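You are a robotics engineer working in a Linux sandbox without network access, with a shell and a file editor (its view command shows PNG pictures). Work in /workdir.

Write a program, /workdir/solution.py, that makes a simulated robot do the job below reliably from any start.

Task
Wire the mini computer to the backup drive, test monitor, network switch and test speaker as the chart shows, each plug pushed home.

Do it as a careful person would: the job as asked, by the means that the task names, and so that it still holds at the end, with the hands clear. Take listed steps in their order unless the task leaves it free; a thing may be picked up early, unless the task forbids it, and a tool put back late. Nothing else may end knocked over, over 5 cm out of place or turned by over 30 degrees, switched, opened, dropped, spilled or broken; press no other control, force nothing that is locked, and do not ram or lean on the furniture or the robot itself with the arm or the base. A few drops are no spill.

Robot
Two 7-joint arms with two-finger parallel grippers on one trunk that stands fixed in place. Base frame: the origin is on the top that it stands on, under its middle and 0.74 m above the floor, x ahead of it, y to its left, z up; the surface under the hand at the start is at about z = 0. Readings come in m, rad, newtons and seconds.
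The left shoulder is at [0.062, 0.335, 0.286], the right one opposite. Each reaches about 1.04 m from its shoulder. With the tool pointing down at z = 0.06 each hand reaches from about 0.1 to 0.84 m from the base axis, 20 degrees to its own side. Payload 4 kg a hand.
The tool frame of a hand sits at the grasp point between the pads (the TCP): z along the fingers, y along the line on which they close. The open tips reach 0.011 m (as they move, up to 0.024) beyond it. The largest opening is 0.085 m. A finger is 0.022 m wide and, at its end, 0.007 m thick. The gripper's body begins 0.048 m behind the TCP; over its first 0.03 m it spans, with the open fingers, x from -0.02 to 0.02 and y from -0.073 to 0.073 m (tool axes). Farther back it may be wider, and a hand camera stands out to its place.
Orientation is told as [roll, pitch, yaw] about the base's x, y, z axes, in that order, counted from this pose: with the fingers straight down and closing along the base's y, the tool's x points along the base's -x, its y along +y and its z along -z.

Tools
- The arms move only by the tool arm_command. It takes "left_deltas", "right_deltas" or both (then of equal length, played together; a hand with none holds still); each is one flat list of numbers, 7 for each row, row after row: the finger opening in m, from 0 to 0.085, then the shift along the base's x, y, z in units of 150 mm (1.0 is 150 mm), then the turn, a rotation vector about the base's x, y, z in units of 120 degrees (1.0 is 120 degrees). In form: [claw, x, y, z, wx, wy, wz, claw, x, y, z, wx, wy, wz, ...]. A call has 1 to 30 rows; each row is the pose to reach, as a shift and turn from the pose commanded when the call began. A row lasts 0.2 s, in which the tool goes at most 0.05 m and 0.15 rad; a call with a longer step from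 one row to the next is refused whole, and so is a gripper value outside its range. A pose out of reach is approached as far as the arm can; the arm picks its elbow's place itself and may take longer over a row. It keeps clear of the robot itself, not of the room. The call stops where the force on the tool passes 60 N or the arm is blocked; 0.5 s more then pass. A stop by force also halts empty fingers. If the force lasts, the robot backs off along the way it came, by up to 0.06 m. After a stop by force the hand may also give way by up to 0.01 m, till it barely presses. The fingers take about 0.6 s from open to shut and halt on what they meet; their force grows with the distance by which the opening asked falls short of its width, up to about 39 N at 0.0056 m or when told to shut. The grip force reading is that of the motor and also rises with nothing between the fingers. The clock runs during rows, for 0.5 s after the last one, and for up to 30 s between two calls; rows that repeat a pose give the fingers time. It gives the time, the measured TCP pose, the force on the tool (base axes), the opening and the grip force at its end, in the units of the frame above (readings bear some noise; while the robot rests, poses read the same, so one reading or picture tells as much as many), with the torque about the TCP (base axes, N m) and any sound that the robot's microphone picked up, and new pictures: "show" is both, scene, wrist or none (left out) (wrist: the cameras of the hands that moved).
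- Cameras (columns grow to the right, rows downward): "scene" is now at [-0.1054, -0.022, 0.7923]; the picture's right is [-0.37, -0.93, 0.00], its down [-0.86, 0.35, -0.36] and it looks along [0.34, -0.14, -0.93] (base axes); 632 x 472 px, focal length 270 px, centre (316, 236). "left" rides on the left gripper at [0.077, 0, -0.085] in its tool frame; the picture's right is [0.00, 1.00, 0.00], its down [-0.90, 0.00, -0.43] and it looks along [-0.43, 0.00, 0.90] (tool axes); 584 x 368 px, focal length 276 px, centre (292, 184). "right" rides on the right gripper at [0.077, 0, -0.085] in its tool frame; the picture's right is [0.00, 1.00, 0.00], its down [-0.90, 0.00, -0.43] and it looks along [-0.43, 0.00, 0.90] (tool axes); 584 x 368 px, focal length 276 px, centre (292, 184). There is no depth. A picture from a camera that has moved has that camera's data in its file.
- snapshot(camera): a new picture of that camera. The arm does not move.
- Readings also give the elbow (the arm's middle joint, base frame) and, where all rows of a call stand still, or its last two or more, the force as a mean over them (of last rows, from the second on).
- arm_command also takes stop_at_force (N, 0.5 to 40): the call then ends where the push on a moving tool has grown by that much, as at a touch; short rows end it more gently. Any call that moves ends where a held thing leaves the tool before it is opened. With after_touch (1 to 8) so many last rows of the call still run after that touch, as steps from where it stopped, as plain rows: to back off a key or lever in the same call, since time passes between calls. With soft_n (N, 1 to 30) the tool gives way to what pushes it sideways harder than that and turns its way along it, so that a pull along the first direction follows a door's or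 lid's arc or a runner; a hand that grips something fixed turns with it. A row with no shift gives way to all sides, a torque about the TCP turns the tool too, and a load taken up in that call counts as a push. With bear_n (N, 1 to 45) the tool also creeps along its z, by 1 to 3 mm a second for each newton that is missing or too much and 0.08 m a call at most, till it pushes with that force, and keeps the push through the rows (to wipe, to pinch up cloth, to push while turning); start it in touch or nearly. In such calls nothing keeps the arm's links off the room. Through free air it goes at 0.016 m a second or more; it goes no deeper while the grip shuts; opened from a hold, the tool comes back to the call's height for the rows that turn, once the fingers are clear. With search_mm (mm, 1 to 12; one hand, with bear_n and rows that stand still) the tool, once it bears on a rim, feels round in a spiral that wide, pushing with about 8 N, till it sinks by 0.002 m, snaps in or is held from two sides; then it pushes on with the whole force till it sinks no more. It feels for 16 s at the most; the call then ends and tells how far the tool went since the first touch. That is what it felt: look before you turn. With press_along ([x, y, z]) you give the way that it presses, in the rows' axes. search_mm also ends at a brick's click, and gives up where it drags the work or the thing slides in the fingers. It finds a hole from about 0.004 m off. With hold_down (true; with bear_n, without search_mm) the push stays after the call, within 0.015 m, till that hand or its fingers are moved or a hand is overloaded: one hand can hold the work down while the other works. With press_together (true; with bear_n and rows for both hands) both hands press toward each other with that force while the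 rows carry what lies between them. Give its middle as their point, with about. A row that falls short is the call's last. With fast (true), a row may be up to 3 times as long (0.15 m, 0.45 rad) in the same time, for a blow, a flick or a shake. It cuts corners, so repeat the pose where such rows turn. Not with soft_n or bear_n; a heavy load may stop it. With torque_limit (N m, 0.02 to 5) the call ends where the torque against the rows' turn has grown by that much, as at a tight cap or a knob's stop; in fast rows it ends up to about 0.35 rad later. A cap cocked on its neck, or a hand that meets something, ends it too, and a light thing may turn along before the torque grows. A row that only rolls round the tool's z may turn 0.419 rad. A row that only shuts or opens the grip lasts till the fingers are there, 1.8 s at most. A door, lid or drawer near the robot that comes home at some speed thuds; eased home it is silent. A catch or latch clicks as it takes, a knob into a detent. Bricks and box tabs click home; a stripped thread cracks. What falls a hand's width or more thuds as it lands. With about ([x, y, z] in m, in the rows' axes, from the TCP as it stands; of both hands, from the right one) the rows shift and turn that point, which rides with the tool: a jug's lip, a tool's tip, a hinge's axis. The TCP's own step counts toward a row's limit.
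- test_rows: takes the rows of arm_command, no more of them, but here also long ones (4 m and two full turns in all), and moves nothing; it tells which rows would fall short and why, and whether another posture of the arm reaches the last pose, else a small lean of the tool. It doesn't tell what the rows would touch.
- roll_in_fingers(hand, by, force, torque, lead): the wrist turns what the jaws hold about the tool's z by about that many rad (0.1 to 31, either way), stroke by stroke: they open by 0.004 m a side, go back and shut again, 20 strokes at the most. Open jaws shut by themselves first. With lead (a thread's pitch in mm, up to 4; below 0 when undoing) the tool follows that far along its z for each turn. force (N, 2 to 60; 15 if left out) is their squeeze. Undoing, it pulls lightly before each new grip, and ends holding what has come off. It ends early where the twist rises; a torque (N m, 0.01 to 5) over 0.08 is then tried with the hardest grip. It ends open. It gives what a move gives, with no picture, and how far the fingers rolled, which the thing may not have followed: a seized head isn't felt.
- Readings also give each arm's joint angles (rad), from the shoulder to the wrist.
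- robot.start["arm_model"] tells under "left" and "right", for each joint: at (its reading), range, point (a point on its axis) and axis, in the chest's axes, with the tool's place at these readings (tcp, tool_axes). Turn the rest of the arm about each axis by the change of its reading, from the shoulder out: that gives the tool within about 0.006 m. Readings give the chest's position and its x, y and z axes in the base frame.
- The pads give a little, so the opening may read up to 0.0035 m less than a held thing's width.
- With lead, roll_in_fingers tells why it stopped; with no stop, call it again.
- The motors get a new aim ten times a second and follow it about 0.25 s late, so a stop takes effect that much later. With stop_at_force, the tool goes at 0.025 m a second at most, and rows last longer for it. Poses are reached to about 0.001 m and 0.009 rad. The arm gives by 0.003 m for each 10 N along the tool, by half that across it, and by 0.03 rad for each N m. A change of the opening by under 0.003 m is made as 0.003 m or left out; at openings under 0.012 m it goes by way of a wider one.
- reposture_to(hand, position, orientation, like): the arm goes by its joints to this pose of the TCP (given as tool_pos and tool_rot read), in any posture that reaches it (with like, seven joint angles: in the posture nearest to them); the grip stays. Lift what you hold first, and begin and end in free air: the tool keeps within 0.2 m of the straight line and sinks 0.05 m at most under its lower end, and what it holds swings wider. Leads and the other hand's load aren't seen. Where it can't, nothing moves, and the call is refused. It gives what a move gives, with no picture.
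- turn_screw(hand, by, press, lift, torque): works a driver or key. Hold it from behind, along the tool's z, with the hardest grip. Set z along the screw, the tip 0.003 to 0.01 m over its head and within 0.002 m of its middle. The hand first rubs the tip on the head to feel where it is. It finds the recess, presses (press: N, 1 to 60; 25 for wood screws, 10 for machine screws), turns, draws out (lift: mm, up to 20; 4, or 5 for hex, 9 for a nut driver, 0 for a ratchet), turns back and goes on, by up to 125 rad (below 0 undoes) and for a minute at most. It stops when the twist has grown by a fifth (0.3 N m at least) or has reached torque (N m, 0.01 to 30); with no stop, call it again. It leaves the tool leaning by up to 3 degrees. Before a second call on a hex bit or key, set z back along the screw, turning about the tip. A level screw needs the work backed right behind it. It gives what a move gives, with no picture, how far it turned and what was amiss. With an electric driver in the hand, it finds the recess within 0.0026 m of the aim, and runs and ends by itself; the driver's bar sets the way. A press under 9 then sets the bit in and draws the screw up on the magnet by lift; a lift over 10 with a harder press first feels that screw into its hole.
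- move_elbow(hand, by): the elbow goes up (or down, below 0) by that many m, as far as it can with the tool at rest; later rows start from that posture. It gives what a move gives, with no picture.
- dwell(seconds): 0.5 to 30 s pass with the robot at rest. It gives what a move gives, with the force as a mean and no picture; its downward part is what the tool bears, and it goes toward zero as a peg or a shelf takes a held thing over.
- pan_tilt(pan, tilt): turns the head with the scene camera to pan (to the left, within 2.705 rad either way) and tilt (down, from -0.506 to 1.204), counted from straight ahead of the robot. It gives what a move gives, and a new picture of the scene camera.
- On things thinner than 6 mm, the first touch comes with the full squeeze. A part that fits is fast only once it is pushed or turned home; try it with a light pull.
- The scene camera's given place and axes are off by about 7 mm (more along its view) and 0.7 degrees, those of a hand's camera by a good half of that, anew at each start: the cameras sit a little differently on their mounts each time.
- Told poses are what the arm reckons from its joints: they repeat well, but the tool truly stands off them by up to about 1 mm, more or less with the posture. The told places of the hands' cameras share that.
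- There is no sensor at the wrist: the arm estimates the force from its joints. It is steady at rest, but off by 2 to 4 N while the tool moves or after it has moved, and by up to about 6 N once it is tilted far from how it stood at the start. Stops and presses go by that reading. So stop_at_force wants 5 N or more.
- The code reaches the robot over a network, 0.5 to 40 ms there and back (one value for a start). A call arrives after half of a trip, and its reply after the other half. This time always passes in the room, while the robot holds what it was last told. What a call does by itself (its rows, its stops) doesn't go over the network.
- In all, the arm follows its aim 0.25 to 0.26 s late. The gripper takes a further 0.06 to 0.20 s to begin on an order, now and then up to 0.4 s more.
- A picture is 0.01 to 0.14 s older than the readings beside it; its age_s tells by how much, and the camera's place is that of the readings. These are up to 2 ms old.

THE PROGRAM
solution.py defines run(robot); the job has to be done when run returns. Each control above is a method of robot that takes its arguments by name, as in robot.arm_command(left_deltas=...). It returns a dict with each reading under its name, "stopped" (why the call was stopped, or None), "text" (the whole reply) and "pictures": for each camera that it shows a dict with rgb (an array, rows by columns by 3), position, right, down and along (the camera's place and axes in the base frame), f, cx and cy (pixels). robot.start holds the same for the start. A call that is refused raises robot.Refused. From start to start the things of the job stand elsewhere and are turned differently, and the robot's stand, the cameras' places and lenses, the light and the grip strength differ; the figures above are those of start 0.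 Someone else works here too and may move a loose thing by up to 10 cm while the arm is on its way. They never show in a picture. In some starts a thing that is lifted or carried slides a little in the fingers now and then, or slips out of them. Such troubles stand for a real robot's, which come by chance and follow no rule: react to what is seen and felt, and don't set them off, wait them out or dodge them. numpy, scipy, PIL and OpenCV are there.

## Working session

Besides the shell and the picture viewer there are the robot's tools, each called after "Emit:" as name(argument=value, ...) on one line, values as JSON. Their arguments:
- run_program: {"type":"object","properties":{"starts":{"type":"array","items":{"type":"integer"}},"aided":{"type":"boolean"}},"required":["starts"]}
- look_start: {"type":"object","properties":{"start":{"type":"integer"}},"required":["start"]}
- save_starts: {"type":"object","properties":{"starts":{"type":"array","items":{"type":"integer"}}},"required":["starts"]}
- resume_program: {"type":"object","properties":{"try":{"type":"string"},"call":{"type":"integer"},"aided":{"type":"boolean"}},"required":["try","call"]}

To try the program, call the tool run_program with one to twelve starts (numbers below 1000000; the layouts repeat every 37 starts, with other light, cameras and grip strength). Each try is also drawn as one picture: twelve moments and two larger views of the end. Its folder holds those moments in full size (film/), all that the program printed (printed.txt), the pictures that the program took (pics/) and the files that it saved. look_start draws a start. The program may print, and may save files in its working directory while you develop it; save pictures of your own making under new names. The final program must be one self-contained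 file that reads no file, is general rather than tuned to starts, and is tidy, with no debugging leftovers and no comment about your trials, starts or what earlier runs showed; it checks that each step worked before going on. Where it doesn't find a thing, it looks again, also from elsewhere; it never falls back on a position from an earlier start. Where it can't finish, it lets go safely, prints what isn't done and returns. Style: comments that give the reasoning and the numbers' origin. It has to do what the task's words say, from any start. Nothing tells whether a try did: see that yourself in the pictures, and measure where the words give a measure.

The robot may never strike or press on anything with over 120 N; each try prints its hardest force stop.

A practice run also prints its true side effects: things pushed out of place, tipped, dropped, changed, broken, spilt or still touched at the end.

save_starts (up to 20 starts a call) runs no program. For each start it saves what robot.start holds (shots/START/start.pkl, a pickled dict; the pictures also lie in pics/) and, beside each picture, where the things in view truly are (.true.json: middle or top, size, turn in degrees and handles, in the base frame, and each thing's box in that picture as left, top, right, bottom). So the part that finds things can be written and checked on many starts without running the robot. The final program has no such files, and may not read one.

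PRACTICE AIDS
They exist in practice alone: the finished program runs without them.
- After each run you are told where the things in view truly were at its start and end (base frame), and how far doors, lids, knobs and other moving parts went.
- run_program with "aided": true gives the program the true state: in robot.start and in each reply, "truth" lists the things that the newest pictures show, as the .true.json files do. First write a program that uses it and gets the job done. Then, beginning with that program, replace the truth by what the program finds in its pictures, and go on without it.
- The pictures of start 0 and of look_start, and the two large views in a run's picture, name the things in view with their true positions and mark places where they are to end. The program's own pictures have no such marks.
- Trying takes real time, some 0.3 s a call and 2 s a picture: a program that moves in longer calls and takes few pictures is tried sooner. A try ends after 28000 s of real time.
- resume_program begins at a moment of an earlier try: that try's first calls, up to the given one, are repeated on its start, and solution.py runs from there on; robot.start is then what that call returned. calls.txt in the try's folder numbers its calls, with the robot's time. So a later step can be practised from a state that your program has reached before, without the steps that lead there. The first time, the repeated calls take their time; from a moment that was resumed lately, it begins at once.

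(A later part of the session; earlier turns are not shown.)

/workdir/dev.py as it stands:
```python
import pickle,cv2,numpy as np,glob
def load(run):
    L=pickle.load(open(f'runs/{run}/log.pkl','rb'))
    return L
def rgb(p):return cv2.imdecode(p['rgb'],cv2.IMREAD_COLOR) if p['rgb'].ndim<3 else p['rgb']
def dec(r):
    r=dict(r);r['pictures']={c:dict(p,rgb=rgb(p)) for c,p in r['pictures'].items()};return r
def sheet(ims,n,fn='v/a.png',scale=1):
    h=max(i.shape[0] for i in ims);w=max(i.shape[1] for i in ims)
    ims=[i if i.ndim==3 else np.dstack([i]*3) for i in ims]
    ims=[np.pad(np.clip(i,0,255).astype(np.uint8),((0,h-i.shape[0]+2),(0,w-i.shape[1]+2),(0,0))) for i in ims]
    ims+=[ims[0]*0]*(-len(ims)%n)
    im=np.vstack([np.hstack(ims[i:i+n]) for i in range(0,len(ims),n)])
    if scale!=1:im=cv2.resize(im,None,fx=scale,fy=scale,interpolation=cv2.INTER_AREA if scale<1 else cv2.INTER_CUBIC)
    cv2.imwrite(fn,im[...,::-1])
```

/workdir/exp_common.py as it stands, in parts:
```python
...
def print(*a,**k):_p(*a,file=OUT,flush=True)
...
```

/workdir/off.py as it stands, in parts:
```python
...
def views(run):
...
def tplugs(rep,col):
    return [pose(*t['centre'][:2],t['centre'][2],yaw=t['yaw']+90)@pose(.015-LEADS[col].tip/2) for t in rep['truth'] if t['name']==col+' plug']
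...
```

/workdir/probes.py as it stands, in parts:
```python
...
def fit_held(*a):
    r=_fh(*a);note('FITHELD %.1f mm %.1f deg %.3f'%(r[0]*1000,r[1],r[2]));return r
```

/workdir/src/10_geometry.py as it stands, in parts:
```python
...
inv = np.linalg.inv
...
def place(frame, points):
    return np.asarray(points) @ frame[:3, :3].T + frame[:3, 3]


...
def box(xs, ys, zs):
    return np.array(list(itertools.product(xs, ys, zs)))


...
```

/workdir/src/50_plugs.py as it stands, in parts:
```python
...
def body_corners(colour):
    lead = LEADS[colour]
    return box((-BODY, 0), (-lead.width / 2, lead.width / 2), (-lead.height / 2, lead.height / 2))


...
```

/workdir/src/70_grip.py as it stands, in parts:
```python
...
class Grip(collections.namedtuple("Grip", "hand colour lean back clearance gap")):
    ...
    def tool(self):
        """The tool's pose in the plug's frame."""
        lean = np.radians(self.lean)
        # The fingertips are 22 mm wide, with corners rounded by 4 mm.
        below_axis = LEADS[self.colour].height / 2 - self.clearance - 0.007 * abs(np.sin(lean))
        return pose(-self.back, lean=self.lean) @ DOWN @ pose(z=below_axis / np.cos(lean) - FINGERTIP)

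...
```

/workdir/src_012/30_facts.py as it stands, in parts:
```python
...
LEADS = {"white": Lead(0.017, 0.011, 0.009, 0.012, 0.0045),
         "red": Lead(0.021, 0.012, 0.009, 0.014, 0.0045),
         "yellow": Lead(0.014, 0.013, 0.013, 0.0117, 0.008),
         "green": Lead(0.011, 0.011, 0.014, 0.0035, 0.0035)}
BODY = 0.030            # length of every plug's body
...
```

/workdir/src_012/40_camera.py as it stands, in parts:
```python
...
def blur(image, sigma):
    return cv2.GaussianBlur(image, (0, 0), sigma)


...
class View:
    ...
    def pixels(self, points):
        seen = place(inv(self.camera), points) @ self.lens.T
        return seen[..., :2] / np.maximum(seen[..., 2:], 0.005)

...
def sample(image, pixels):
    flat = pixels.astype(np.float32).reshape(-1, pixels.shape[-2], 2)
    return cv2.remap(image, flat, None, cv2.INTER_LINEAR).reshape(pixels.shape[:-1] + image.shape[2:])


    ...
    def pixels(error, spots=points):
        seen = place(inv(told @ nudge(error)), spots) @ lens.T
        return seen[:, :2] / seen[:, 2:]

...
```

```bash
cd /workdir; grep -v "^#" runs/013_start17/out.txt | grep -v "^SCAN\|^SURVEY\|^GAP.*inf" | cut -c1-260
```

```text
DEV {'drive': '(382 77 y-4)', 'monitor': '(399 234 y-0)', 'computer': '(399 -102 y-1)', 'switch': '(389 -317 y8)', 'speaker': '(389 -451 y-5)'}
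PLAN ('computer', 'USB 2') left ((5, 0.02, 0.001, 0.007), '(278 -34 y-11)', '(399.0 -40.3 36.0 | y0.1 l-0.0 r0.0)', 0) cpu 20
HELD (-0.4 0.0 0.2 | y-0.0 l-0.1 r-0.1) true (-0.1 0.6 0.5 | y0.6 l-0.0 r0.0)
CARRIED true (-0.1 -0.0 0.2 | y0.2 l-0.0 r-0.1)
FITHELD -0.4 mm 2.8 deg 0.123
PRESS [0.  0.7] SNAP peak 23 [-0.5 -0.2  0.4] [-23.   2.   2.] -9.3:2 -8.7:3 -8.7:8 -8.6:9 -8.6:10 -8.7:14 -8.7:16 -5.0:16 -5.0:18 -5.0:19 -2.8:17 -0.5:18 -0.5:23
PLAN ('drive', 'USB') left ((5, 0.02, 0.001, 0.007), '(318 102 y35)', '(398.6 75.6 36.0 | y-2.2 l-0.0 r0.0)', 0) cpu 22
HELD (0.3 -0.0 0.5 | y-0.0 l-0.1 r0.0) true (-0.0 0.5 0.5 | y0.6 l-0.0 r0.0)
CARRIED true (-0.1 0.2 -0.5 | y0.3 l-0.0 r-0.1)
FITHELD 0.4 mm 3.5 deg 0.178
PRESS [0.  0.7] SNAP peak 23 [ 1.3 -2.8  0.7] [-23.  -1.  -1.] -9.2:1 -8.1:3 -7.6:6 -6.9:7 -6.4:10 -6.5:12 -5.0:13 -4.9:16 -3.5:16 -3.5:20 -2.4:19 1.1:17 1.3:23
PLAN ('computer', 'VIDEO') left ((10, 0.024, 0.001, 0.0035), '(248 -159 y-2)', '(325.0 -120.6 6.0 | y-0.0 l-0.0 r0.0)', 0) ((5, 0.02, 0.001, 0.007), '(325 -121 y0)', '(399.3 -80.6 36.0 | y0.2 l-0.0 r0.0)', 0) cpu 27
HELD (0.0 0.0 -0.1 | y-0.0 l0.1 r0.0) true (-0.4 0.8 0.0 | y0.7 l0.0 r0.0)
FITHELD 0.2 mm -0.2 deg 0.142
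HELD (-0.1 0.0 -0.2 | y-0.0 l0.0 r0.1) true (-0.7 0.5 0.0 | y-1.0 l-0.0 r0.0)
CARRIED true (-0.4 0.6 0.4 | y0.0 l-0.0 r0.0)
FITHELD -0.2 mm 0.8 deg 0.134
PRESS [0.  0.7] SNAP peak 24 [ 0.3 -0.   0.3] [-24.  -1.   1.] -9.2:0 -8.0:3 -7.2:6 -6.7:8 -6.4:10 -6.0:11 -4.9:13 -4.9:15 -4.0:16 -4.0:19 -2.8:18 0.3:19 0.3:24
PLAN ('monitor', 'VIDEO') right ((15, 0.02, 0.001, 0.007), '(261 154 y-4)', '(399.7 234.0 36.0 | y-0.0 l-0.0 r0.0)', 0) cpu 29
HELD (0.5 -0.0 -0.3 | y0.0 l-0.0 r-0.1) true (-0.8 -0.2 0.0 | y0.7 l-0.0 r0.0)
CARRIED true (-1.3 -0.0 -0.1 | y0.2 l0.1 r-0.2)
FITHELD -0.6 mm 4.2 deg 0.237
SETBACK ('monitor', 'VIDEO') the plug has shifted in the fingers
PLAN ('monitor', 'VIDEO') right ((10, 0.015, 0.001, 0.0035), '(261 154 y-6)', '(300.0 174.2 6.0 | y-0.0 l-0.0 r0.0)', 0) ((15, 0.02, 0.001, 0.007), '(300 174 y0)', '(400.1 234.2 36.0 | y-0.3 l-0.0 r0.0)', 0) cpu 31
HELD (-0.3 0.0 -0.2 | y-0.0 l-0.0 r0.0) true (-0.2 0.0 -0.0 | y-0.5 l0.0 r0.0)
FITHELD -1.0 mm 3.5 deg 0.176
HELD (-0.1 0.0 0.1 | y-0.0 l0.2 r0.0) true (0.5 -0.2 0.0 | y-0.1 l0.0 r0.0)
CARRIED true (0.4 0.3 0.2 | y0.4 l0.0 r0.0)
FITHELD 2.6 mm 8.2 deg 0.346
SETBACK ('monitor', 'VIDEO') the plug has shifted in the fingers
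PLAN ('monitor', 'VIDEO') left ((0, 0.006, 0.001, 0.007), '(302 173 y-5)', '(350.0 194.1 6.0 | y-0.0 l-0.0 r0.0)', 0) ((5, 0.02, 0.001, 0.007), '(350 194 y0)', '(400.0 234.1 36.0 | y-0.1 l-0.0 r0.0)', 0) cpu 34
HELD (-0.2 0.0 0.1 | y-0.0 l0.1 r-0.3) true (-1.0 0.2 -0.0 | y0.4 l-0.0 r0.0)
FITHELD 0.2 mm 7.3 deg 0.184
HELD (0.3 0.0 -0.5 | y0.0 l0.0 r0.2) true (-1.7 0.9 0.0 | y0.9 l0.0 r0.0)
CARRIED true (-1.4 0.0 0.1 | y-0.1 l0.0 r0.0)
FITHELD -0.8 mm 2.8 deg 0.131
PRESS [0.  0.7] SNAP peak 23 [ 0.3 -0.1  0.4] [-23.  -1.   4.] -9.1:1 -7.9:3 -7.5:5 -6.8:6 -6.2:10 -5.9:11 -4.9:13 -4.5:15 -4.3:17 -1.9:14 0.3:16 0.3:23
PLAN ('computer', 'LAN') left ((10, 0.015, 0.001, 0.007), '(347 -207 y-5)', '(350.0 -230.2 6.5 | y-0.0 l-0.0 r0.0)', 0) ((5, 0.02, 0.001, 0.007), '(350 -230 y0)', '(399.8 -190.2 36.0 | y0.1 l-0.0 r0.0)', 0) cpu 37
HELD (-0.4 -0.0 -0.1 | y0.0 l0.1 r-0.2) true (-0.9 0.8 0.5 | y-0.0 l0.0 r0.0)
FITHELD -2.4 mm 1.2 deg 0.103
HELD (0.2 0.0 -0.2 | y-0.0 l0.0 r0.1) true (-0.1 0.1 0.5 | y0.0 l-0.0 r0.0)
CARRIED true (0.8 0.1 0.2 | y0.0 l-0.0 r0.0)
FITHELD 0.4 mm 3.0 deg 0.148
PRESS [0.  0.7] SNAP peak 16 [-0.5 -0.2  0.7] [-16.   1.   1.] -12.5:-0 -10.7:-1 -10.6:1 -9.4:2 -8.1:2 -6.7:3 -6.5:7 -5.7:8 -5.2:9 -4.9:11 -4.9:13 -3.5:13 -1.1:12 -0.5:16
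PLAN ('switch', '3') left ((10, 0.015, 0.001, 0.007), '(339 -345 y-20)', '(350.0 -311.0 6.5 | y-0.0 l-0.0 r0.0)', 0) ((15, 0.02, 0.001, 0.007), '(350 -311 y0)', '(396.2 -331.0 36.0 | y5.1 l-0.0 r0.0)', 0) cpu 40
HELD (0.4 0.0 -0.1 | y-0.0 l0.1 r0.0) true (-0.6 0.1 0.5 | y-0.1 l0.0 r0.0)
FITHELD 2.4 mm 3.0 deg 0.158
HELD (0.2 0.0 -0.5 | y-0.0 l-0.0 r0.0) true (0.1 0.3 0.5 | y0.2 l-0.0 r0.0)
CARRIED true (0.1 -0.1 -1.9 | y-0.1 l-0.3 r-0.1)
FITHELD -1.8 mm 2.5 deg 0.135
PRESS [0.  0.7] NO peak 31 [1.2 8.1 2. ] [-3.  2.  1.] -13.5:2 -13.1:4 -12.5:6 -12.0:6 -10.9:6 -9.2:6 -8.3:9 -8.2:10 -6.5:11 -6.2:13 -4.4:14 -2.5:14 -2.4:16 -2.4:18 -2.0:20 -1.9:22 -1.3:22 -0.9:23 -0.9:25 -1.0:25 -0.8:28 -0.5:30 -0.3:31 0.7:31 1.0:30 1.2:3
SETBACK ('switch', '3') the plug did not go home
GAP ('switch', '3') 2.00 true (-3.7 -0.1 -1.0 | y1.8 l-0.0 r0.0)
PLAN ('switch', '3') left ((0, 0.024, 0.0052, 0.0035), '(338 -312 y0)', '(300.0 -291.6 6.5 | y-0.0 l-0.0 r0.0)', 0) ((5, 0.02, 0.001, 0.007), '(300 -292 y0)', '(340.2 -311.6 36.0 | y0.2 l-0.0 r0.0)', 0) cpu 50
HELD (-0.1 0.0 0.1 | y-0.0 l0.1 r-0.1) true (-1.7 0.4 -1.0 | y-0.2 l-0.0 r0.0)
FITHELD -0.8 mm 1.2 deg 0.068
HELD (0.9 0.0 -0.5 | y-0.0 l0.0 r0.5) true (-13.7 0.1 29.5 | y0.3 l-0.0 r0.0)
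SETBACK ('switch', '3') the left arm was stopped on its way
PLAN ('switch', '3') left ((20, 0.006, 0.001, 0.007), '(272 -341 y-38)', '(300.0 -256.5 6.5 | y-0.0 l-0.0 r0.0)', 0) ((5, 0.02, 0.001, 0.007), '(300 -257 y0)', '(332.7 -296.5 36.0 | y-3.3 l-0.0 r0.0)', 0) cpu 58
HELD (-0.2 0.0 -0.9 | y-0.0 l0.0 r0.0) true (-0.8 0.5 0.5 | y0.3 l0.0 r0.0)
FITHELD -7.8 mm 2.0 deg 0.085
HELD (-0.1 0.0 0.2 | y0.0 l0.3 r-0.3) true (-2.7 0.2 0.5 | y-0.1 l0.0 r0.0)
CARRIED true (-2.5 -0.0 0.4 | y-0.1 l0.1 r-0.1)
FITHELD -2.2 mm 2.2 deg 0.126
PRESS [0.  0.7] NO peak 7 [ 5.7 -0.7  0.6] [-5.  1.  1.] -12.7:-1 -11.1:0 -10.8:2 -10.3:3 -8.6:5 -8.3:6 -5.9:7 -4.7:6 -2.4:5 -0.3:6 0.9:6 2.8:6 5.7:5
SETBACK ('switch', '3') the plug did not go home
PLAN ('switch', '3') left ((10, 0.015, 0.0052, 0.0035), '(306 -295 y-2)', '(350.0 -259.0 6.5 | y-0.0 l-0.0 r0.0)', 0) ((5, 0.02, 0.001, 0.007), '(350 -259 y0)', '(382.4 -299.0 36.0 | y-3.8 l-0.0 r0.0)', 0) cpu 65
HELD (-0.3 0.0 -0.1 | y0.0 l-0.1 r0.0) true (-0.5 0.3 0.5 | y0.0 l0.0 r0.0)
FITHELD -5.8 mm 6.2 deg 0.041
HELD (0.0 -0.0 0.3 | y0.0 l-0.1 r0.1) true (-12.7 -0.1 0.5 | y-0.2 l0.0 r0.0)
CARRIED true (-13.1 0.7 -0.1 | y-0.3 l0.2 r-0.2)
FITHELD -4.0 mm 0.5 deg 0.059
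PRESS [0.  0.7] NO peak 7 [ 5.5 -0.9  0.4] [-7.  1.  2.] -12.9:0 -10.2:0 -9.4:-0 -7.0:-0 -4.8:1 -4.1:1 -3.4:2 -2.0:2 -0.7:3 0.6:3 2.7:4 3.2:5 5.5:7
SETBACK ('switch', '3') the plug did not go home
PLAN ('switch', '3') left ((0, 0.006, 0.0052, 0.007), '(341 -275 y23)', '(325.0 -239.3 6.5 | y-0.0 l-0.0 r0.0)', 0) ((5, 0.02, 0.001, 0.007), '(325 -239 y0)', '(383.2 -299.3 36.0 | y-4.3 l-0.0 r0.0)', 0) cpu 72
HELD (0.5 0.0 -0.2 | y0.0 l0.1 r0.0) true (-0.6 0.4 0.5 | y-0.3 l-0.0 r0.0)
FITHELD -8.0 mm 1.0 deg 0.035
HELD (-0.3 0.0 0.2 | y-0.0 l0.0 r0.0) true (-16.5 0.7 0.5 | y-1.1 l0.0 r0.0)
CARRIED true (-15.9 0.4 0.3 | y-0.9 l-0.1 r0.2)
FITHELD -7.8 mm 0.8 deg 0.069
PRESS [0.  0.7] NO peak 9 [5.  0.1 0.2] [-8. -0.  0.] -12.6:1 -10.9:1 -9.3:2 -7.1:1 -5.0:1 -3.3:1 -2.4:3 -1.3:4 -0.0:5 0.4:7 0.4:9 3.2:6 5.0:8
SETBACK ('switch', '3') the plug did not go home
PLAN ('computer', 'OUT') left ((5, 0.02, 0.001, 0.0035), '(335 -158 y3)', '(399.8 -120.2 36.0 | y0.1 l-0.0 r0.0)', 0) cpu 75
HELD (-0.1 -0.0 -0.0 | y0.0 l-0.1 r-0.2) true (-0.5 0.8 0.5 | y0.2 l-0.0 r0.0)
CARRIED true (-0.5 -0.1 0.4 | y-0.3 l-0.0 r0.0)
FITHELD -0.6 mm 2.8 deg 0.106
PRESS [0.  0.7] SNAP peak 14 [ 0.  -0.6  0.4] [-14.   2.   3.] -14.2:1 -12.4:1 -10.7:2 -9.3:4 -7.8:4 -6.3:5 -5.6:7 -4.9:9 -4.0:11 -2.6:11 -1.6:10 0.0:14
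PLAN ('speaker', 'IN') right ((10, 0.015, 0.001, 0.007), '(349 -495 y-14)', '(350.0 -479.9 5.5 | y30.0 l-0.0 r0.0)', 0) ((20, 0.02, 0.001, 0.007), '(350 -480 y30)', '(400.7 -459.9 36.0 | y-0.5 l-0.0 r15.0)', 0) cpu 79
HELD (0.5 0.0 -0.1 | y0.0 l0.2 r0.0) true (-1.4 0.6 0.5 | y0.5 l0.0 r0.0)
FITHELD -2.4 mm 5.8 deg 0.125
HELD (0.3 0.0 -0.8 | y-0.0 l-0.3 r0.0) true (-3.9 0.5 1.5 | y-0.2 l0.0 r0.0)
CARRIED true (-4.3 0.5 0.4 | y0.2 l-0.2 r-14.9)
FITHELD -2.8 mm 4.2 deg 0.274
SETBACK ('speaker', 'IN') the plug has shifted in the fingers
PLAN ('speaker', 'IN') right ((10, 0.024, 0.001, 0.0035), '(365 -497 y-19)', '(350.0 -440.0 5.5 | y30.0 l-0.0 r0.0)', 0) ((20, 0.02, 0.001, 0.007), '(350 -440 y30)', '(400.6 -460.0 36.0 | y-0.3 l0.0 r15.0)', 0) cpu 87
HELD (-0.2 -0.0 -0.2 | y-0.0 l-0.1 r-0.1) true (-1.1 -0.7 0.5 | y-0.2 l-0.0 r0.0)
FITHELD 0.6 mm 1.8 deg 0.106
HELD (0.2 0.0 -0.6 | y-0.0 l0.2 r0.0) true (0.2 0.0 0.5 | y0.1 l0.0 r0.0)
CARRIED true (0.7 -0.0 0.1 | y0.3 l0.0 r-15.0)
FITHELD 1.0 mm 2.5 deg 0.234
PRESS [0.  0.7] SNAP peak 17 [-0.9  0.2  0.2] [-17.  -1.   2.] -13.8:-0 -12.5:0 -10.9:3 -9.3:4 -7.4:3 -6.5:5 -6.1:8 -5.0:11 -3.9:11 -1.4:11 -0.9:17
GAP ('computer', 'USB 2') 0.50 true (-1.9 0.3 0.0 | y1.3 l-0.0 r0.0)
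GAP ('computer', 'VIDEO') 0.25 true (-1.8 0.1 0.0 | y0.3 l-0.0 r0.0)
GAP ('computer', 'LAN') -0.25 true (-1.3 0.8 0.0 | y-1.7 l-0.0 r0.0)
GAP ('computer', 'OUT') -0.50 true (-1.1 0.1 0.0 | y0.3 l-0.0 r0.0)
GAP ('drive', 'USB') 0.00 true (-1.9 -0.2 0.0 | y-1.7 l-0.0 r0.0)
GAP ('monitor', 'VIDEO') -1.00 true (-1.6 -0.4 0.0 | y0.2 l-0.0 r0.0)
GAP ('speaker', 'IN') -1.50 true (-1.5 0.1 0.0 | y0.2 l-0.0 r0.0)
cpu 91
```

View /workdir/runs/013_start17/film.png

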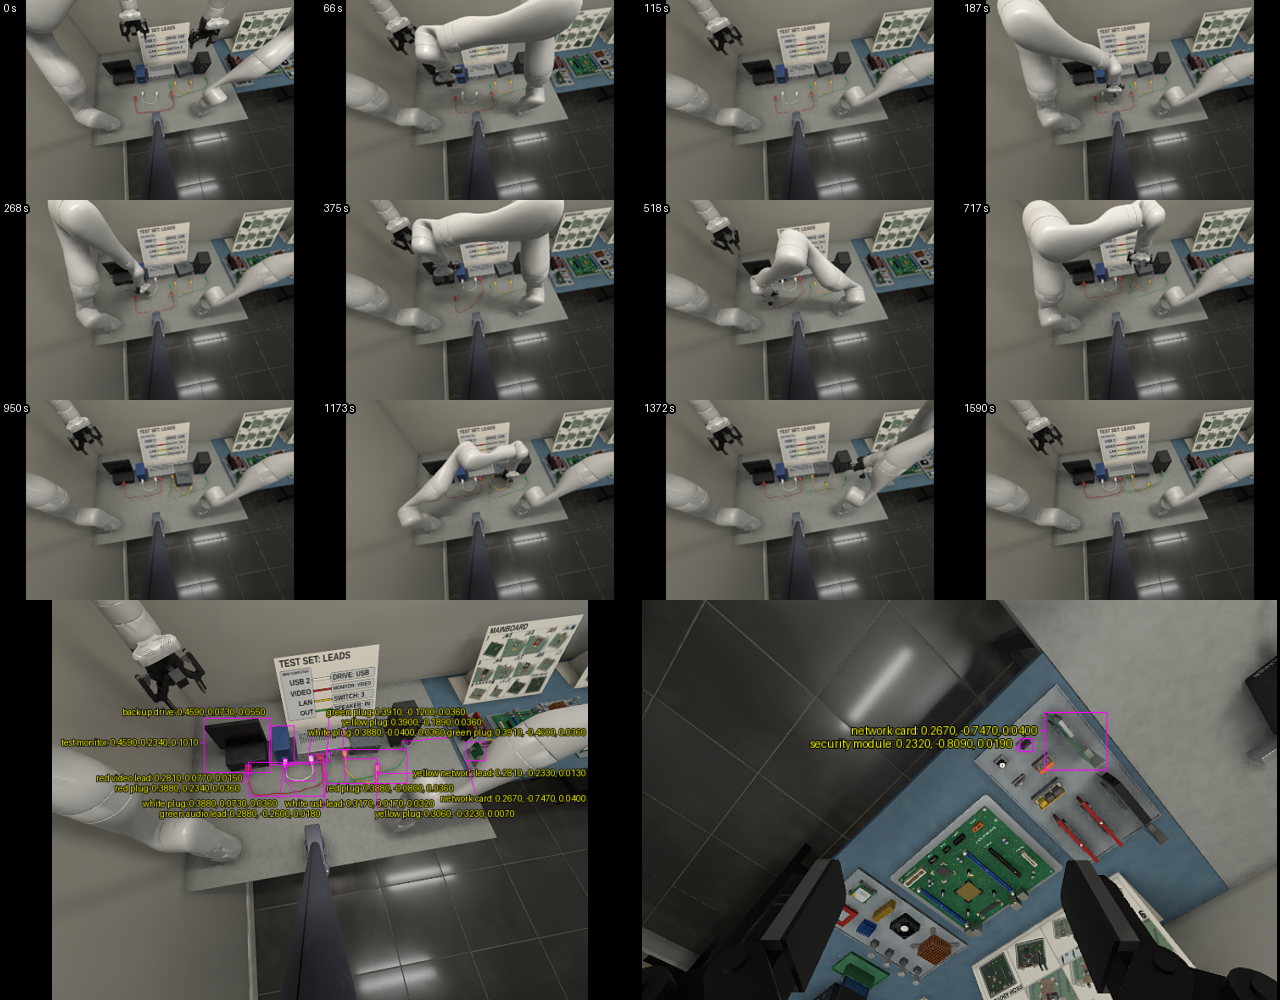

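```bash
cd /workdir && n=$(grep -n "PLAN ('switch'" runs/013_start17/out.txt | head -1 | cut -d: -f1); sed -n "$((n-22)),$((n+62))p" runs/013_start17/out.txt | sed 's/q \[.*ey[-0-9.]*//' | cut -c1-230
```

```text
#304 rep l t675 (322.9 -184.0 269.7 | y8.5 l19.8 r0.3) F [-1.1  0.6  0.8] o22.8  
#305 arm l t676 (324.0 -326.8 160.2 | y8.2 l20.0 r0.1) F [0.6 0.6 1.6] o85.1  
#306 arm l t678 (323.9 -326.4 130.3 | y8.2 l20.0 r0.0) F [-1.6  1.4  1.5] o85.1  PIC
SURVEY switch (388.2 -316.4 0.0 | y8.3 l-0.0 r0.0) true (-0.6 0.1 0.0 | y-0.3 l-0.0 r0.0)
GAP ('switch', '3') inf true (-52.8 -5.0 -29.0 | y-27.3 l-0.0 r0.0)
#307 arm l t681 (323.4 -183.1 270.3 | y8.1 l19.9 r-0.2) F [-1.4 -0.9  1.1] o85.1  
#308 rep l t682 (340.2 -176.9 270.4 | y0.1 l22.0 r-0.1) F [-1.5 -0.8 -0.1] o85.1  
#309 arm l t683 (349.2 -316.2 160.0 | y0.0 l22.1 r0.1) F [-0.9  0.4 -0.2] o0.0  
#310 arm l t686 (349.1 -316.2 118.1 | y-0.1 l22.1 r-0.1) F [-2.6  0.9  1.5] o0.0  PIC
#311 arm l t690 (361.9 -316.4 37.2 | y-0.1 l22.0 r0.0) F [-1.3  0.5  0.2] o0.0  
#312 arm l t694 (375.0 -322.4 37.8 | y-0.2 l18.7 r0.0) F [-1.   0.8  0.1] o0.0   stopped in row 14 (left hand): the force on the tool changed by as much as was asked; the commanded pose now lies on the row's line, as far along as 
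#313 arm l t694 (353.9 -322.0 38.9 | y-0.2 l18.8 r-0.1) F [-0.8  0.3  0.2] o0.0  
#314 arm l t697 (343.3 -181.5 270.4 | y-0.3 l18.8 r0.0) F [-2.8  0.   1.5] o0.0  
#315 rep l t698 (325.3 -181.5 269.9 | y-0.2 l19.8 r-0.2) F [-2.   1.7  0.7] o0.0  
#316 arm l t700 (327.0 -322.6 158.8 | y-0.0 l19.9 r0.3) F [-1.5  0.8  1.1] o85.1  
#317 arm l t703 (328.3 -322.5 131.8 | y0.0 l20.0 r0.1) F [-2.1  0.4  1.8] o85.1  PIC
SURVEY switch (394.8 -315.1 0.0 | y5.1 l-0.0 r0.0) true (-1.6 -0.0 0.0 | y-0.1 l-0.0 r0.0)
#318 arm l t706 (325.0 -180.8 270.0 | y0.0 l20.0 r0.1) F [-1.6 -0.1  2.2] o85.1  
#319 rep l t709 (321.0 -167.0 269.9 | y-0.1 l-15.0 r-14.9) F [-1.2  1.1  2.3] o85.1  
#320 arm l t711 (322.0 -302.6 160.3 | y-0.2 l-15.0 r-14.8) F [-0.3  0.3  3. ] o85.1  
#321 arm l t712 (321.8 -302.3 157.8 | y-0.1 l-15.0 r-14.9) F [-0.5  0.2  1.1] o85.1  PIC
SCAN {'w': [], 'r': [], 'y': ['(339 -345 y-20)'], 'g': ['(349 -495 y1)', '(335 -158 y3)']}
PLAN ('switch', '3') left ((10, 0.015, 0.001, 0.007), '(339 -345 y-20)', '(350.0 -311.0 6.5 | y-0.0 l-0.0 r0.0)', 0) ((15, 0.02, 0.001, 0.007), '(350 -311 y0)', '(396.2 -331.0 36.0 | y5.1 l-0.0 r0.0)', 0) cpu 40
#322 arm l t715 (321.4 -166.5 270.0 | y-0.0 l-15.0 r-15.0) F [0.4 1.  2.4] o85.1  
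#323 rep l t717 (321.9 -192.3 269.2 | y-19.4 l10.0 r-0.1) F [-0.2 -0.1  0.4] o85.1  
#324 arm l t718 (322.1 -339.1 160.6 | y-19.4 l9.9 r0.0) F [-1.5 -0.1  1.9] o28.1  
#325 arm l t722 (321.6 -338.8 85.9 | y-19.4 l9.9 r-0.1) F [ 0.2 -0.3  3.4] o28.1  PIC
#326 arm l t724 (321.7 -338.6 55.9 | y-18.9 l9.9 r0.0) F [0.4 2.  0.5] o28.1  
#327 arm l t726 (321.8 -338.9 25.5 | y-18.9 l9.9 r0.0) F [-0.9  0.8  0.7] o28.1  
#328 arm l t728 (321.8 -339.0 26.0 | y-18.9 l9.9 r0.0) F [-0.8  0.4  2.4] o14.1  
HELD (0.4 0.0 -0.1 | y-0.0 l0.1 r0.0) true (-0.6 0.1 0.5 | y-0.1 l0.0 r0.0)
#329 arm l t732 (331.1 -311.0 94.6 | y-0.1 l10.0 r0.1) F [-1.   1.4  0.7] o14.1  
#330 arm l t736 (331.0 -310.5 26.2 | y-0.1 l9.9 r0.1) F [-1.9  0.   0.4] o14.1  
#331 arm l t737 (331.0 -310.5 26.1 | y-0.1 l9.9 r0.1) F [-2.2 -0.2  0.4] o17.5  
#332 arm l t738 (324.7 -311.0 26.5 | y-0.2 l15.0 r-0.0) F [-2.2 -0.4  0.7] o17.5  PIC
FITHELD 2.4 mm 3.0 deg 0.158
#333 arm l t739 (327.0 -311.2 26.4 | y-0.2 l15.0 r-0.0) F [-2.3 -0.3  1.8] o17.5  
#334 arm l t741 (327.0 -311.2 26.5 | y-0.2 l15.0 r-0.0) F [-2.3 -0.6  1.9] o14.1  
HELD (0.2 0.0 -0.5 | y-0.0 l-0.0 r0.0) true (0.1 0.3 0.5 | y0.2 l-0.0 r0.0)
#335 arm l t748 (343.0 -335.5 55.8 | y5.1 l15.3 r0.1) F [1.5 0.7 2.4] o14.1  PIC
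CARRIED true (0.1 -0.1 -1.9 | y-0.1 l-0.3 r-0.1)
FITHELD -1.8 mm 2.5 deg 0.135
#336 arm l t749 (357.7 -334.6 56.3 | y5.1 l14.2 r-0.1) F [-0.4 -1.7  0. ] o14.1  
#337 arm l t750 (359.0 -334.5 57.7 | y5.2 l14.3 r-0.1) F [-3.1  0.9  3.2] o14.1  
#338 arm l t751 (359.5 -334.4 58.1 | y5.1 l13.8 r0.0) F [-5.1  1.   3.4] o14.1  
#339 arm l t751 (360.2 -334.1 58.2 | y4.9 l13.6 r-0.1) F [-6.7 -0.4  3. ] o14.1  
#340 arm l t752 (360.6 -333.9 58.1 | y5.0 l13.8 r0.1) F [-6.7 -2.2  1.7] o14.1  
#341 arm l t753 (361.7 -333.6 58.2 | y5.0 l13.8 r0.2) F [-6.3 -1.3  2.2] o14.1  
#342 arm l t754 (363.2 -333.6 57.8 | y5.2 l14.2 r-0.1) F [-6.1 -2.1  0. ] o14.1  
#343 arm l t754 (364.1 -332.9 58.0 | y5.2 l14.1 r-0.1) F [-9.2 -1.1  1. ] o14.1  
#344 arm l t755 (364.3 -332.6 58.3 | y4.8 l13.7 r-0.1) F [-11.   -0.4   1.5] o14.1  
#345 arm l t756 (365.9 -332.2 58.1 | y5.5 l13.9 r0.4) F [-11.2   0.7   1.3] o14.1  
#346 arm l t756 (366.2 -331.8 58.1 | y5.0 l13.9 r0.0) F [-13.6  -0.3   1.7] o14.1  
#347 arm l t757 (367.9 -330.3 58.1 | y5.1 l13.7 r0.1) F [-14.9   0.8   1.4] o14.1  
#348 arm l t758 (369.7 -328.9 58.2 | y4.9 l13.8 r0.0) F [-14.2   0.8   1.8] o14.1  
#349 arm l t759 (369.7 -328.9 58.2 | y5.1 l13.9 r-0.1) F [-16.4  -0.6   1.5] o14.1  
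#350 arm l t759 (369.8 -328.6 58.2 | y5.0 l13.8 r0.0) F [-18.6   0.1   2. ] o14.1  
#351 arm l t760 (370.1 -327.9 58.1 | y4.8 l13.7 r0.1) F [-21.    0.4   2.3] o14.1  
#352 arm l t761 (370.2 -327.7 58.1 | y4.8 l13.7 r0.1) F [-22.4   1.6   1.9] o14.1  
#353 arm l t761 (370.7 -327.0 58.2 | y4.7 l13.8 r0.0) F [-22.8  -0.5   1.2] o14.1  
#354 arm l t762 (371.0 -326.6 58.2 | y4.8 l13.9 r0.3) F [-23.7  -0.2  -0.7] o14.4  
#355 arm l t763 (371.1 -326.5 58.2 | y4.8 l13.8 r0.3) F [-26.1  -0.6   0.4] o14.4  
#356 arm l t764 (370.9 -326.2 58.2 | y4.9 l13.8 r-0.3) F [-25.4  -0.6   1.2] o14.4  
#357 arm l t764 (371.1 -325.8 58.2 | y5.0 l13.9 r0.0) F [-28.7  -0.3   0.8] o14.4  
#358 arm l t765 (371.4 -325.3 58.1 | y4.8 l13.8 r0.1) F [-30.7   0.4   2. ] o14.4  
#359 arm l t766 (371.6 -325.1 58.2 | y4.8 l13.7 r0.0) F [-31.3   0.8   2. ] o14.4  
#360 arm l t766 (372.6 -324.3 58.2 | y5.3 l13.5 r-0.3) F [-31.7   0.2   1.7] o14.8  
#361 arm l t767 (372.8 -324.4 58.1 | y5.2 l13.9 r-0.1) F [-30.7   0.4   1.2] o14.8  
#362 arm l t768 (373.1 -324.3 58.3 | y4.2 l13.5 r-0.2) F [-3.3  0.2  1. ] o14.4   stopped in row 1 (left hand): the arm was blocked; the commanded pose is now the measured one
PRESS [0.  0.7] NO peak 31 [1.2 8.1 2. ] [-3.  2.  1.] -13.5:2 -13.1:4 -12.5:6 -12.0:6 -10.9:6 -9.2:6 -8.3:9 -8.2:10 -6.5:11 -6.2:13 -4.4:14 -2.5:14 -2.4:16 -2.4:18 -2.0:20 -1.9:22 -1.3:22 -0.9:23 -0.9:25 -1.0:25 -0.8:28 -0.5:30 -
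#363 arm l t769 (372.8 -324.9 58.5 | y4.5 l13.6 r-0.2) F [-0.9 -1.6  1.7] o14.4  
#364 arm l t771 (350.4 -324.0 57.8 | y5.9 l13.9 r-0.3) F [ 4.   0.4 -0.3] o14.1  
#365 arm l t776 (319.6 -312.9 97.2 | y1.2 l14.5 r-0.4) F [-5.5 -1.6 -3.9] o14.1  
#366 arm l t777 (319.3 -313.3 85.1 | y2.0 l15.3 r-0.3) F [-1.8  1.3 -2.3] o14.1   stopped in row 3 (left hand): the force on the tool changed by as much as was asked; the commanded pose now lies on the row's line, as far along as 
#367 arm l t779 (319.1 -313.6 84.1 | y1.5 l15.4 r-0.3) F [-2.   0.1  1.6] o22.8  
SETBACK ('switch', '3') the plug did not go home
#368 arm l t781 (319.3 -173.5 269.5 | y1.3 l15.3 r-0.6) F [0.  1.2 1.1] o22.8  
#369 rep l t782 (327.0 -179.5 269.3 | y5.2 l19.9 r0.0) F [-2.   1.3  1.7] o22.8  
#370 arm l t784 (329.2 -321.2 160.3 | y5.3 l19.8 r0.0) F [-0.5  1.2  2.6] o85.1  
#371 arm l t786 (329.5 -321.1 130.6 | y5.3 l19.8 r-0.1) F [-3.   0.2  1.1] o85.1  PIC
#372 arm l t788 (326.7 -179.3 270.2 | y5.3 l19.9 r-0.2) F [-0.6  1.6  2.6] o85.1  
#373 rep l t792 (420.2 279.9 380.3 | y34.8 l0.1 r0.1) F [1.  0.1 0.5] o85.1  
#374 rep r t804 (296.6 108.8 269.5 | y-0.0 l19.9 r-0.1) F [-2.1 -0.2 -0.4] o85.1  
#375 arm r t806 (286.5 220.4 160.6 | y-0.1 l19.9 r0.0) F [-0.8 -1.3  0. ] o85.1  
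#376 arm r t808 (286.4 220.3 159.4 | y-0.1 l19.9 r0.0) F [-1.4 -1.5 -0.3] o85.1  PIC
```

```bash
cd /workdir && cat t9.py t11.py
```

```text
from off import *
import sys
rows={c:[] for c in LEADS}
for run in sys.argv[1:]:
    for n,t,v,r in views(run):
        if t in('carried',):
            c=r['colour'];l=LEADS[c];f=v.tool@r['held']
            im=v.flatten(v.rgb,f,(-.042,-.012,l.height/2),(.0002,0,0),(0,.0002,0),(121,290))
            im=np.clip(im*200/np.percentile(im,98),0,255).astype(np.uint8).copy()
            for s in(60,210):im[:15,s]=im[-15:,s]=(255,0,255)
            cv2.putText(im,run[9:]+'#%d'%n,(0,12),0,.45,(255,255,255),1)
            rows[c].append(im)
sheet([i for c in LEADS for i in rows[c][:10]],5)
from off import *
import sys
R={c:[] for c in LEADS}
for run in sys.argv[1:]:
    g=None
    for n,t,v,r in views(run):
        if t in('grip','carried'):
            x,p,m=fit_held(v,r['colour'],r['held'])
            if t=='grip':g=(x*1000,p,m*100)
            else:R[r['colour']].append('%s#%d l%.0f [%.1f %.1f %.0f|%.1f %.1f %.0f]'%(run[9:],n,np.degrees(np.arcsin(-r['held'][2,0])),*g,x*1000,p,m*100))
for c in R:print(c,'  '.join(R[c]))
```

```bash
cd /workdir && cat > t14.py <<'E'
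from off import *
import sys
ims=[]
for run in sys.argv[1:]:
    for n,t,v,r in views(run):
        if t in('carried',):
            c=r['colour'];l=LEADS[c];f=v.tool@r['held']
            x,p,m=fit_held(v,c,r['held'])
            K=5;px=v.pixels(place(f,[[-.015,0,0]]))[0].astype(int)
            x0,y0=px[0]-38,px[1]-55
            im=cv2.resize(v.rgb[y0:y0+100,x0:x0+76],None,fx=K,fy=K,interpolation=cv2.INTER_CUBIC)
            im=np.clip(im*220/np.percentile(im,99),0,255).astype(np.uint8).copy()
            for q in (v.pixels(place(f,body_corners(c)))-[x0,y0]+.5)*K:cv2.circle(im,tuple(q.astype(int)),2,(255,0,255),-1)
            cv2.putText(im,'%s#%d %.1f %.1f %.2f'%(run[9:],n,x*1000,p,m),(0,14),0,.55,(0,255,255),2)
            ims.append(im)
sheet(ims[:15],5,scale=.8)
E
python3 t14.py 013_start17
```

```text
(no output)
```

View /workdir/v/a.png

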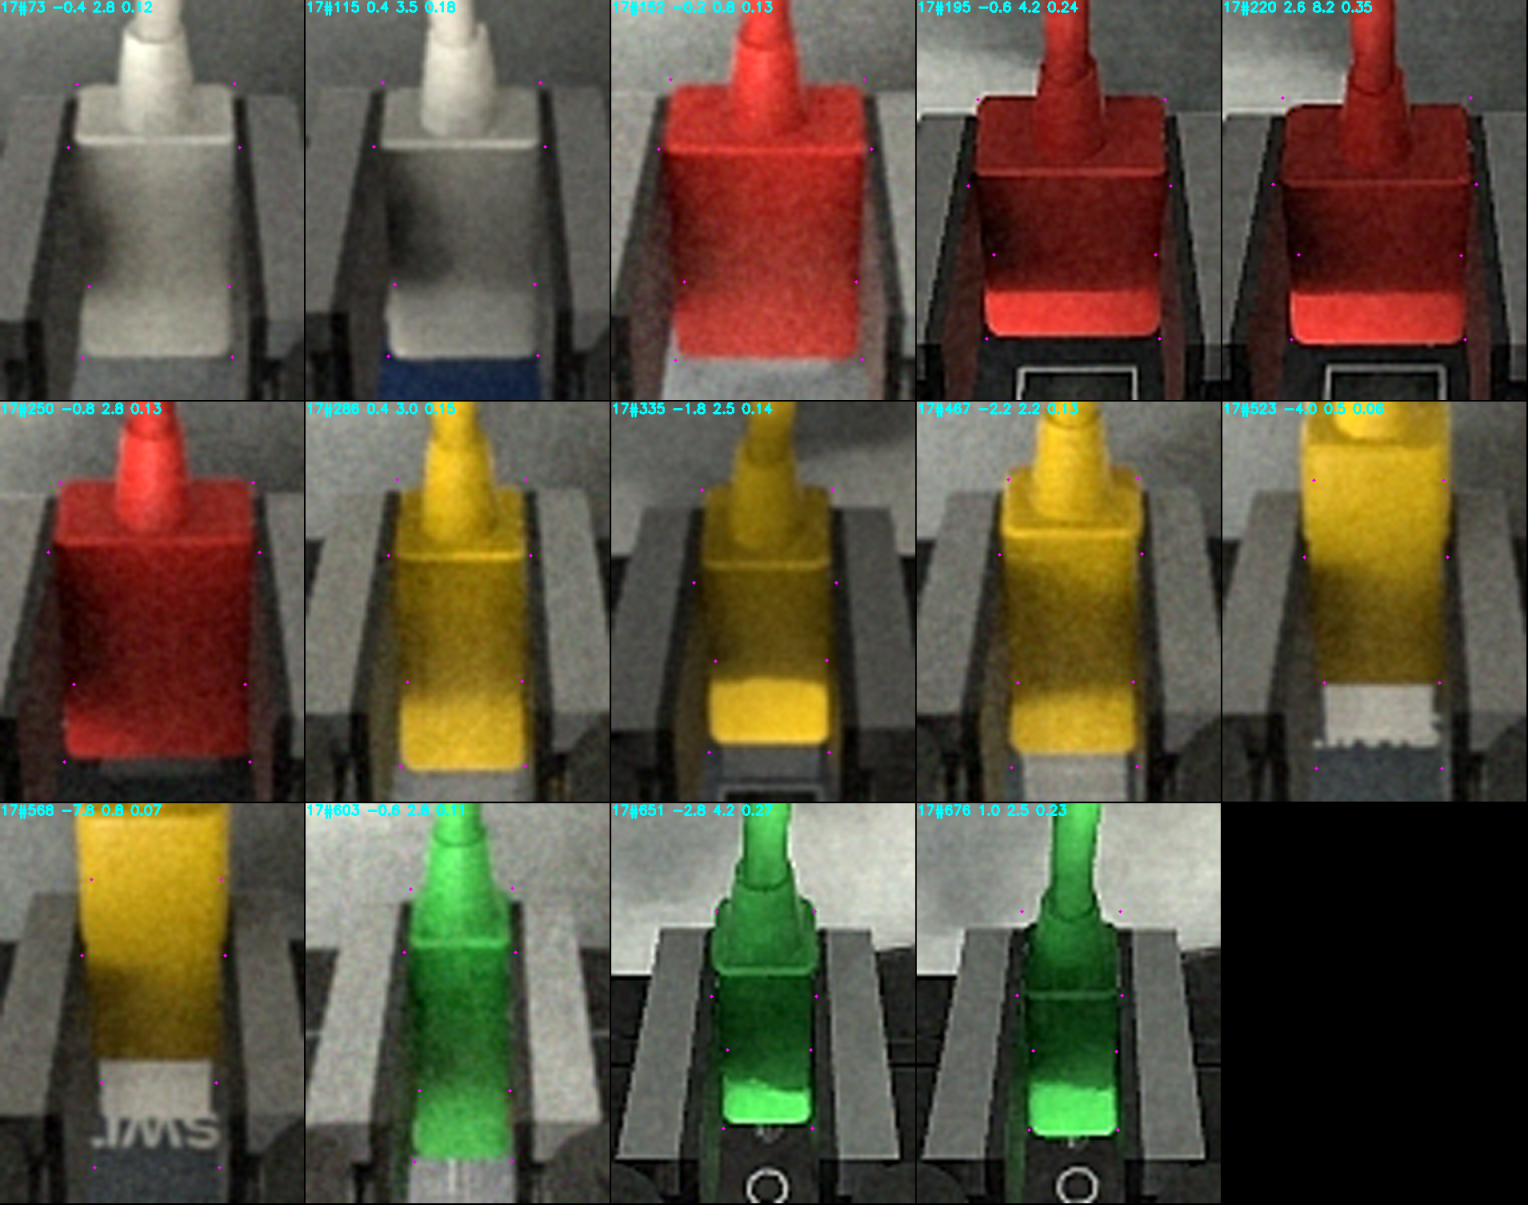

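```bash
cd /workdir && cat > t15.py <<'E'
from off import *
import sys
def held_shift(view, colour, held, slack=5):
    lead = LEADS[colour]
    slope = np.gradient(np.log(blur(view.rgb, 0.7) + 10), axis=0)
    change, glint = np.linalg.norm(slope, axis=2), -np.gradient(slope.mean(2), axis=0)
    shifts = np.arange(-0.02, 0.012, 0.00025)
    def along_edge(image, x, z, across):
        points = box(shifts + x, np.multiply(across, lead.width), [z * lead.height / 2]).reshape(len(shifts), -1, 3)
        strength = np.clip(sample(image, view.pixels(place(view.tool @ held, points))).mean(-1), 0, None)
        return blur(strength[None], slack)[0]
    middle = np.linspace(-0.3, 0.3, 7)
    match = np.cbrt(along_edge(change, 0, 1, middle) * along_edge(glint, -BODY+.0005, 1, middle)
                    * along_edge(change, -BODY+.0005, -1, [-0.42, -0.38, -0.34, 0.34, 0.38, 0.42]))
    far=np.abs(shifts-shifts[match.argmax()])>.004
    return shifts[match.argmax()], match.max(), match[far].max()
R={c:[] for c in LEADS}
for run in sys.argv[1:]:
    for n,t,v,r in views(run):
        if t in('grip','carried'):
            c=r['colour'];f=v.tool@r['held']
            P=[inv(f)@p for p in tplugs({'truth':[t for t in r['truth'] if 'yaw' in t]},c)]
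            if not P:continue
            tr=min(P,key=lambda p:np.linalg.norm(p[:3,3]))
            out=[held_shift(v,c,r['held'],s) for s in (2,4)]
            R[c].append([tr[0,3]*1000]+[q for o in out for q in (o[0]*1000-tr[0,3]*1000,o[1],o[2]/o[1])]+[int(run[9:]),n])
for c in R:
    A=np.array(R[c]);print(c,len(A),'err',A[:,[1,4]].mean(0),A[:,[1,4]].std(0),'match',np.percentile(A[:,5],[0,10,50]),'second',np.percentile(A[:,6],[50,90,100]))
    print(A[(np.abs(A[:,4])>2)|(np.abs(A[:,1])>2)|(np.abs(A[:,0])>4)].round(2))
E
python3 t15.py 013_start17 012_start1 012_start3 012_start11 012_start14 012_start17 012_start19
```

```text
white 22 err [-0.84  -0.749] [0.476 0.47 ] match [0.052 0.055 0.083] second [0.276 0.431 0.537]
[]
red 30 err [-0.404 -0.321] [1.413 1.359] match [0.048 0.074 0.094] second [0.295 0.462 0.761]
[[ -1.55   6.05   0.05   0.68   5.8    0.05   0.58  14.   210.  ]
 [  1.51  -2.26   0.1    0.35  -2.26   0.07   0.39  19.   187.  ]]
yellow 31 err [-0.837 -0.716] [0.705 0.661] match [0.07  0.079 0.103] second [0.294 0.453 0.54 ]
[[  0.06  -2.56   0.11   0.47  -2.31   0.11   0.4   17.   335.  ]
 [-13.08   0.58   0.12   0.39   0.58   0.09   0.43  17.   523.  ]
 [-15.88   0.13   0.15   0.28  -0.12   0.1    0.32  17.   568.  ]]
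green 33 err [-1.475 -0.588] [5.732 1.655] match [0.02  0.046 0.087] second [0.346 0.596 0.988]
[[ -4.3    2.8    0.12   0.41   0.8    0.11   0.48  17.   651.  ]
 [ 15.94  -7.94   0.05   0.96  -7.94   0.05   0.99  14.   358.  ]
 [ 16.33 -32.58   0.02   0.96  -4.58   0.02   0.95  14.   359.  ]]
```

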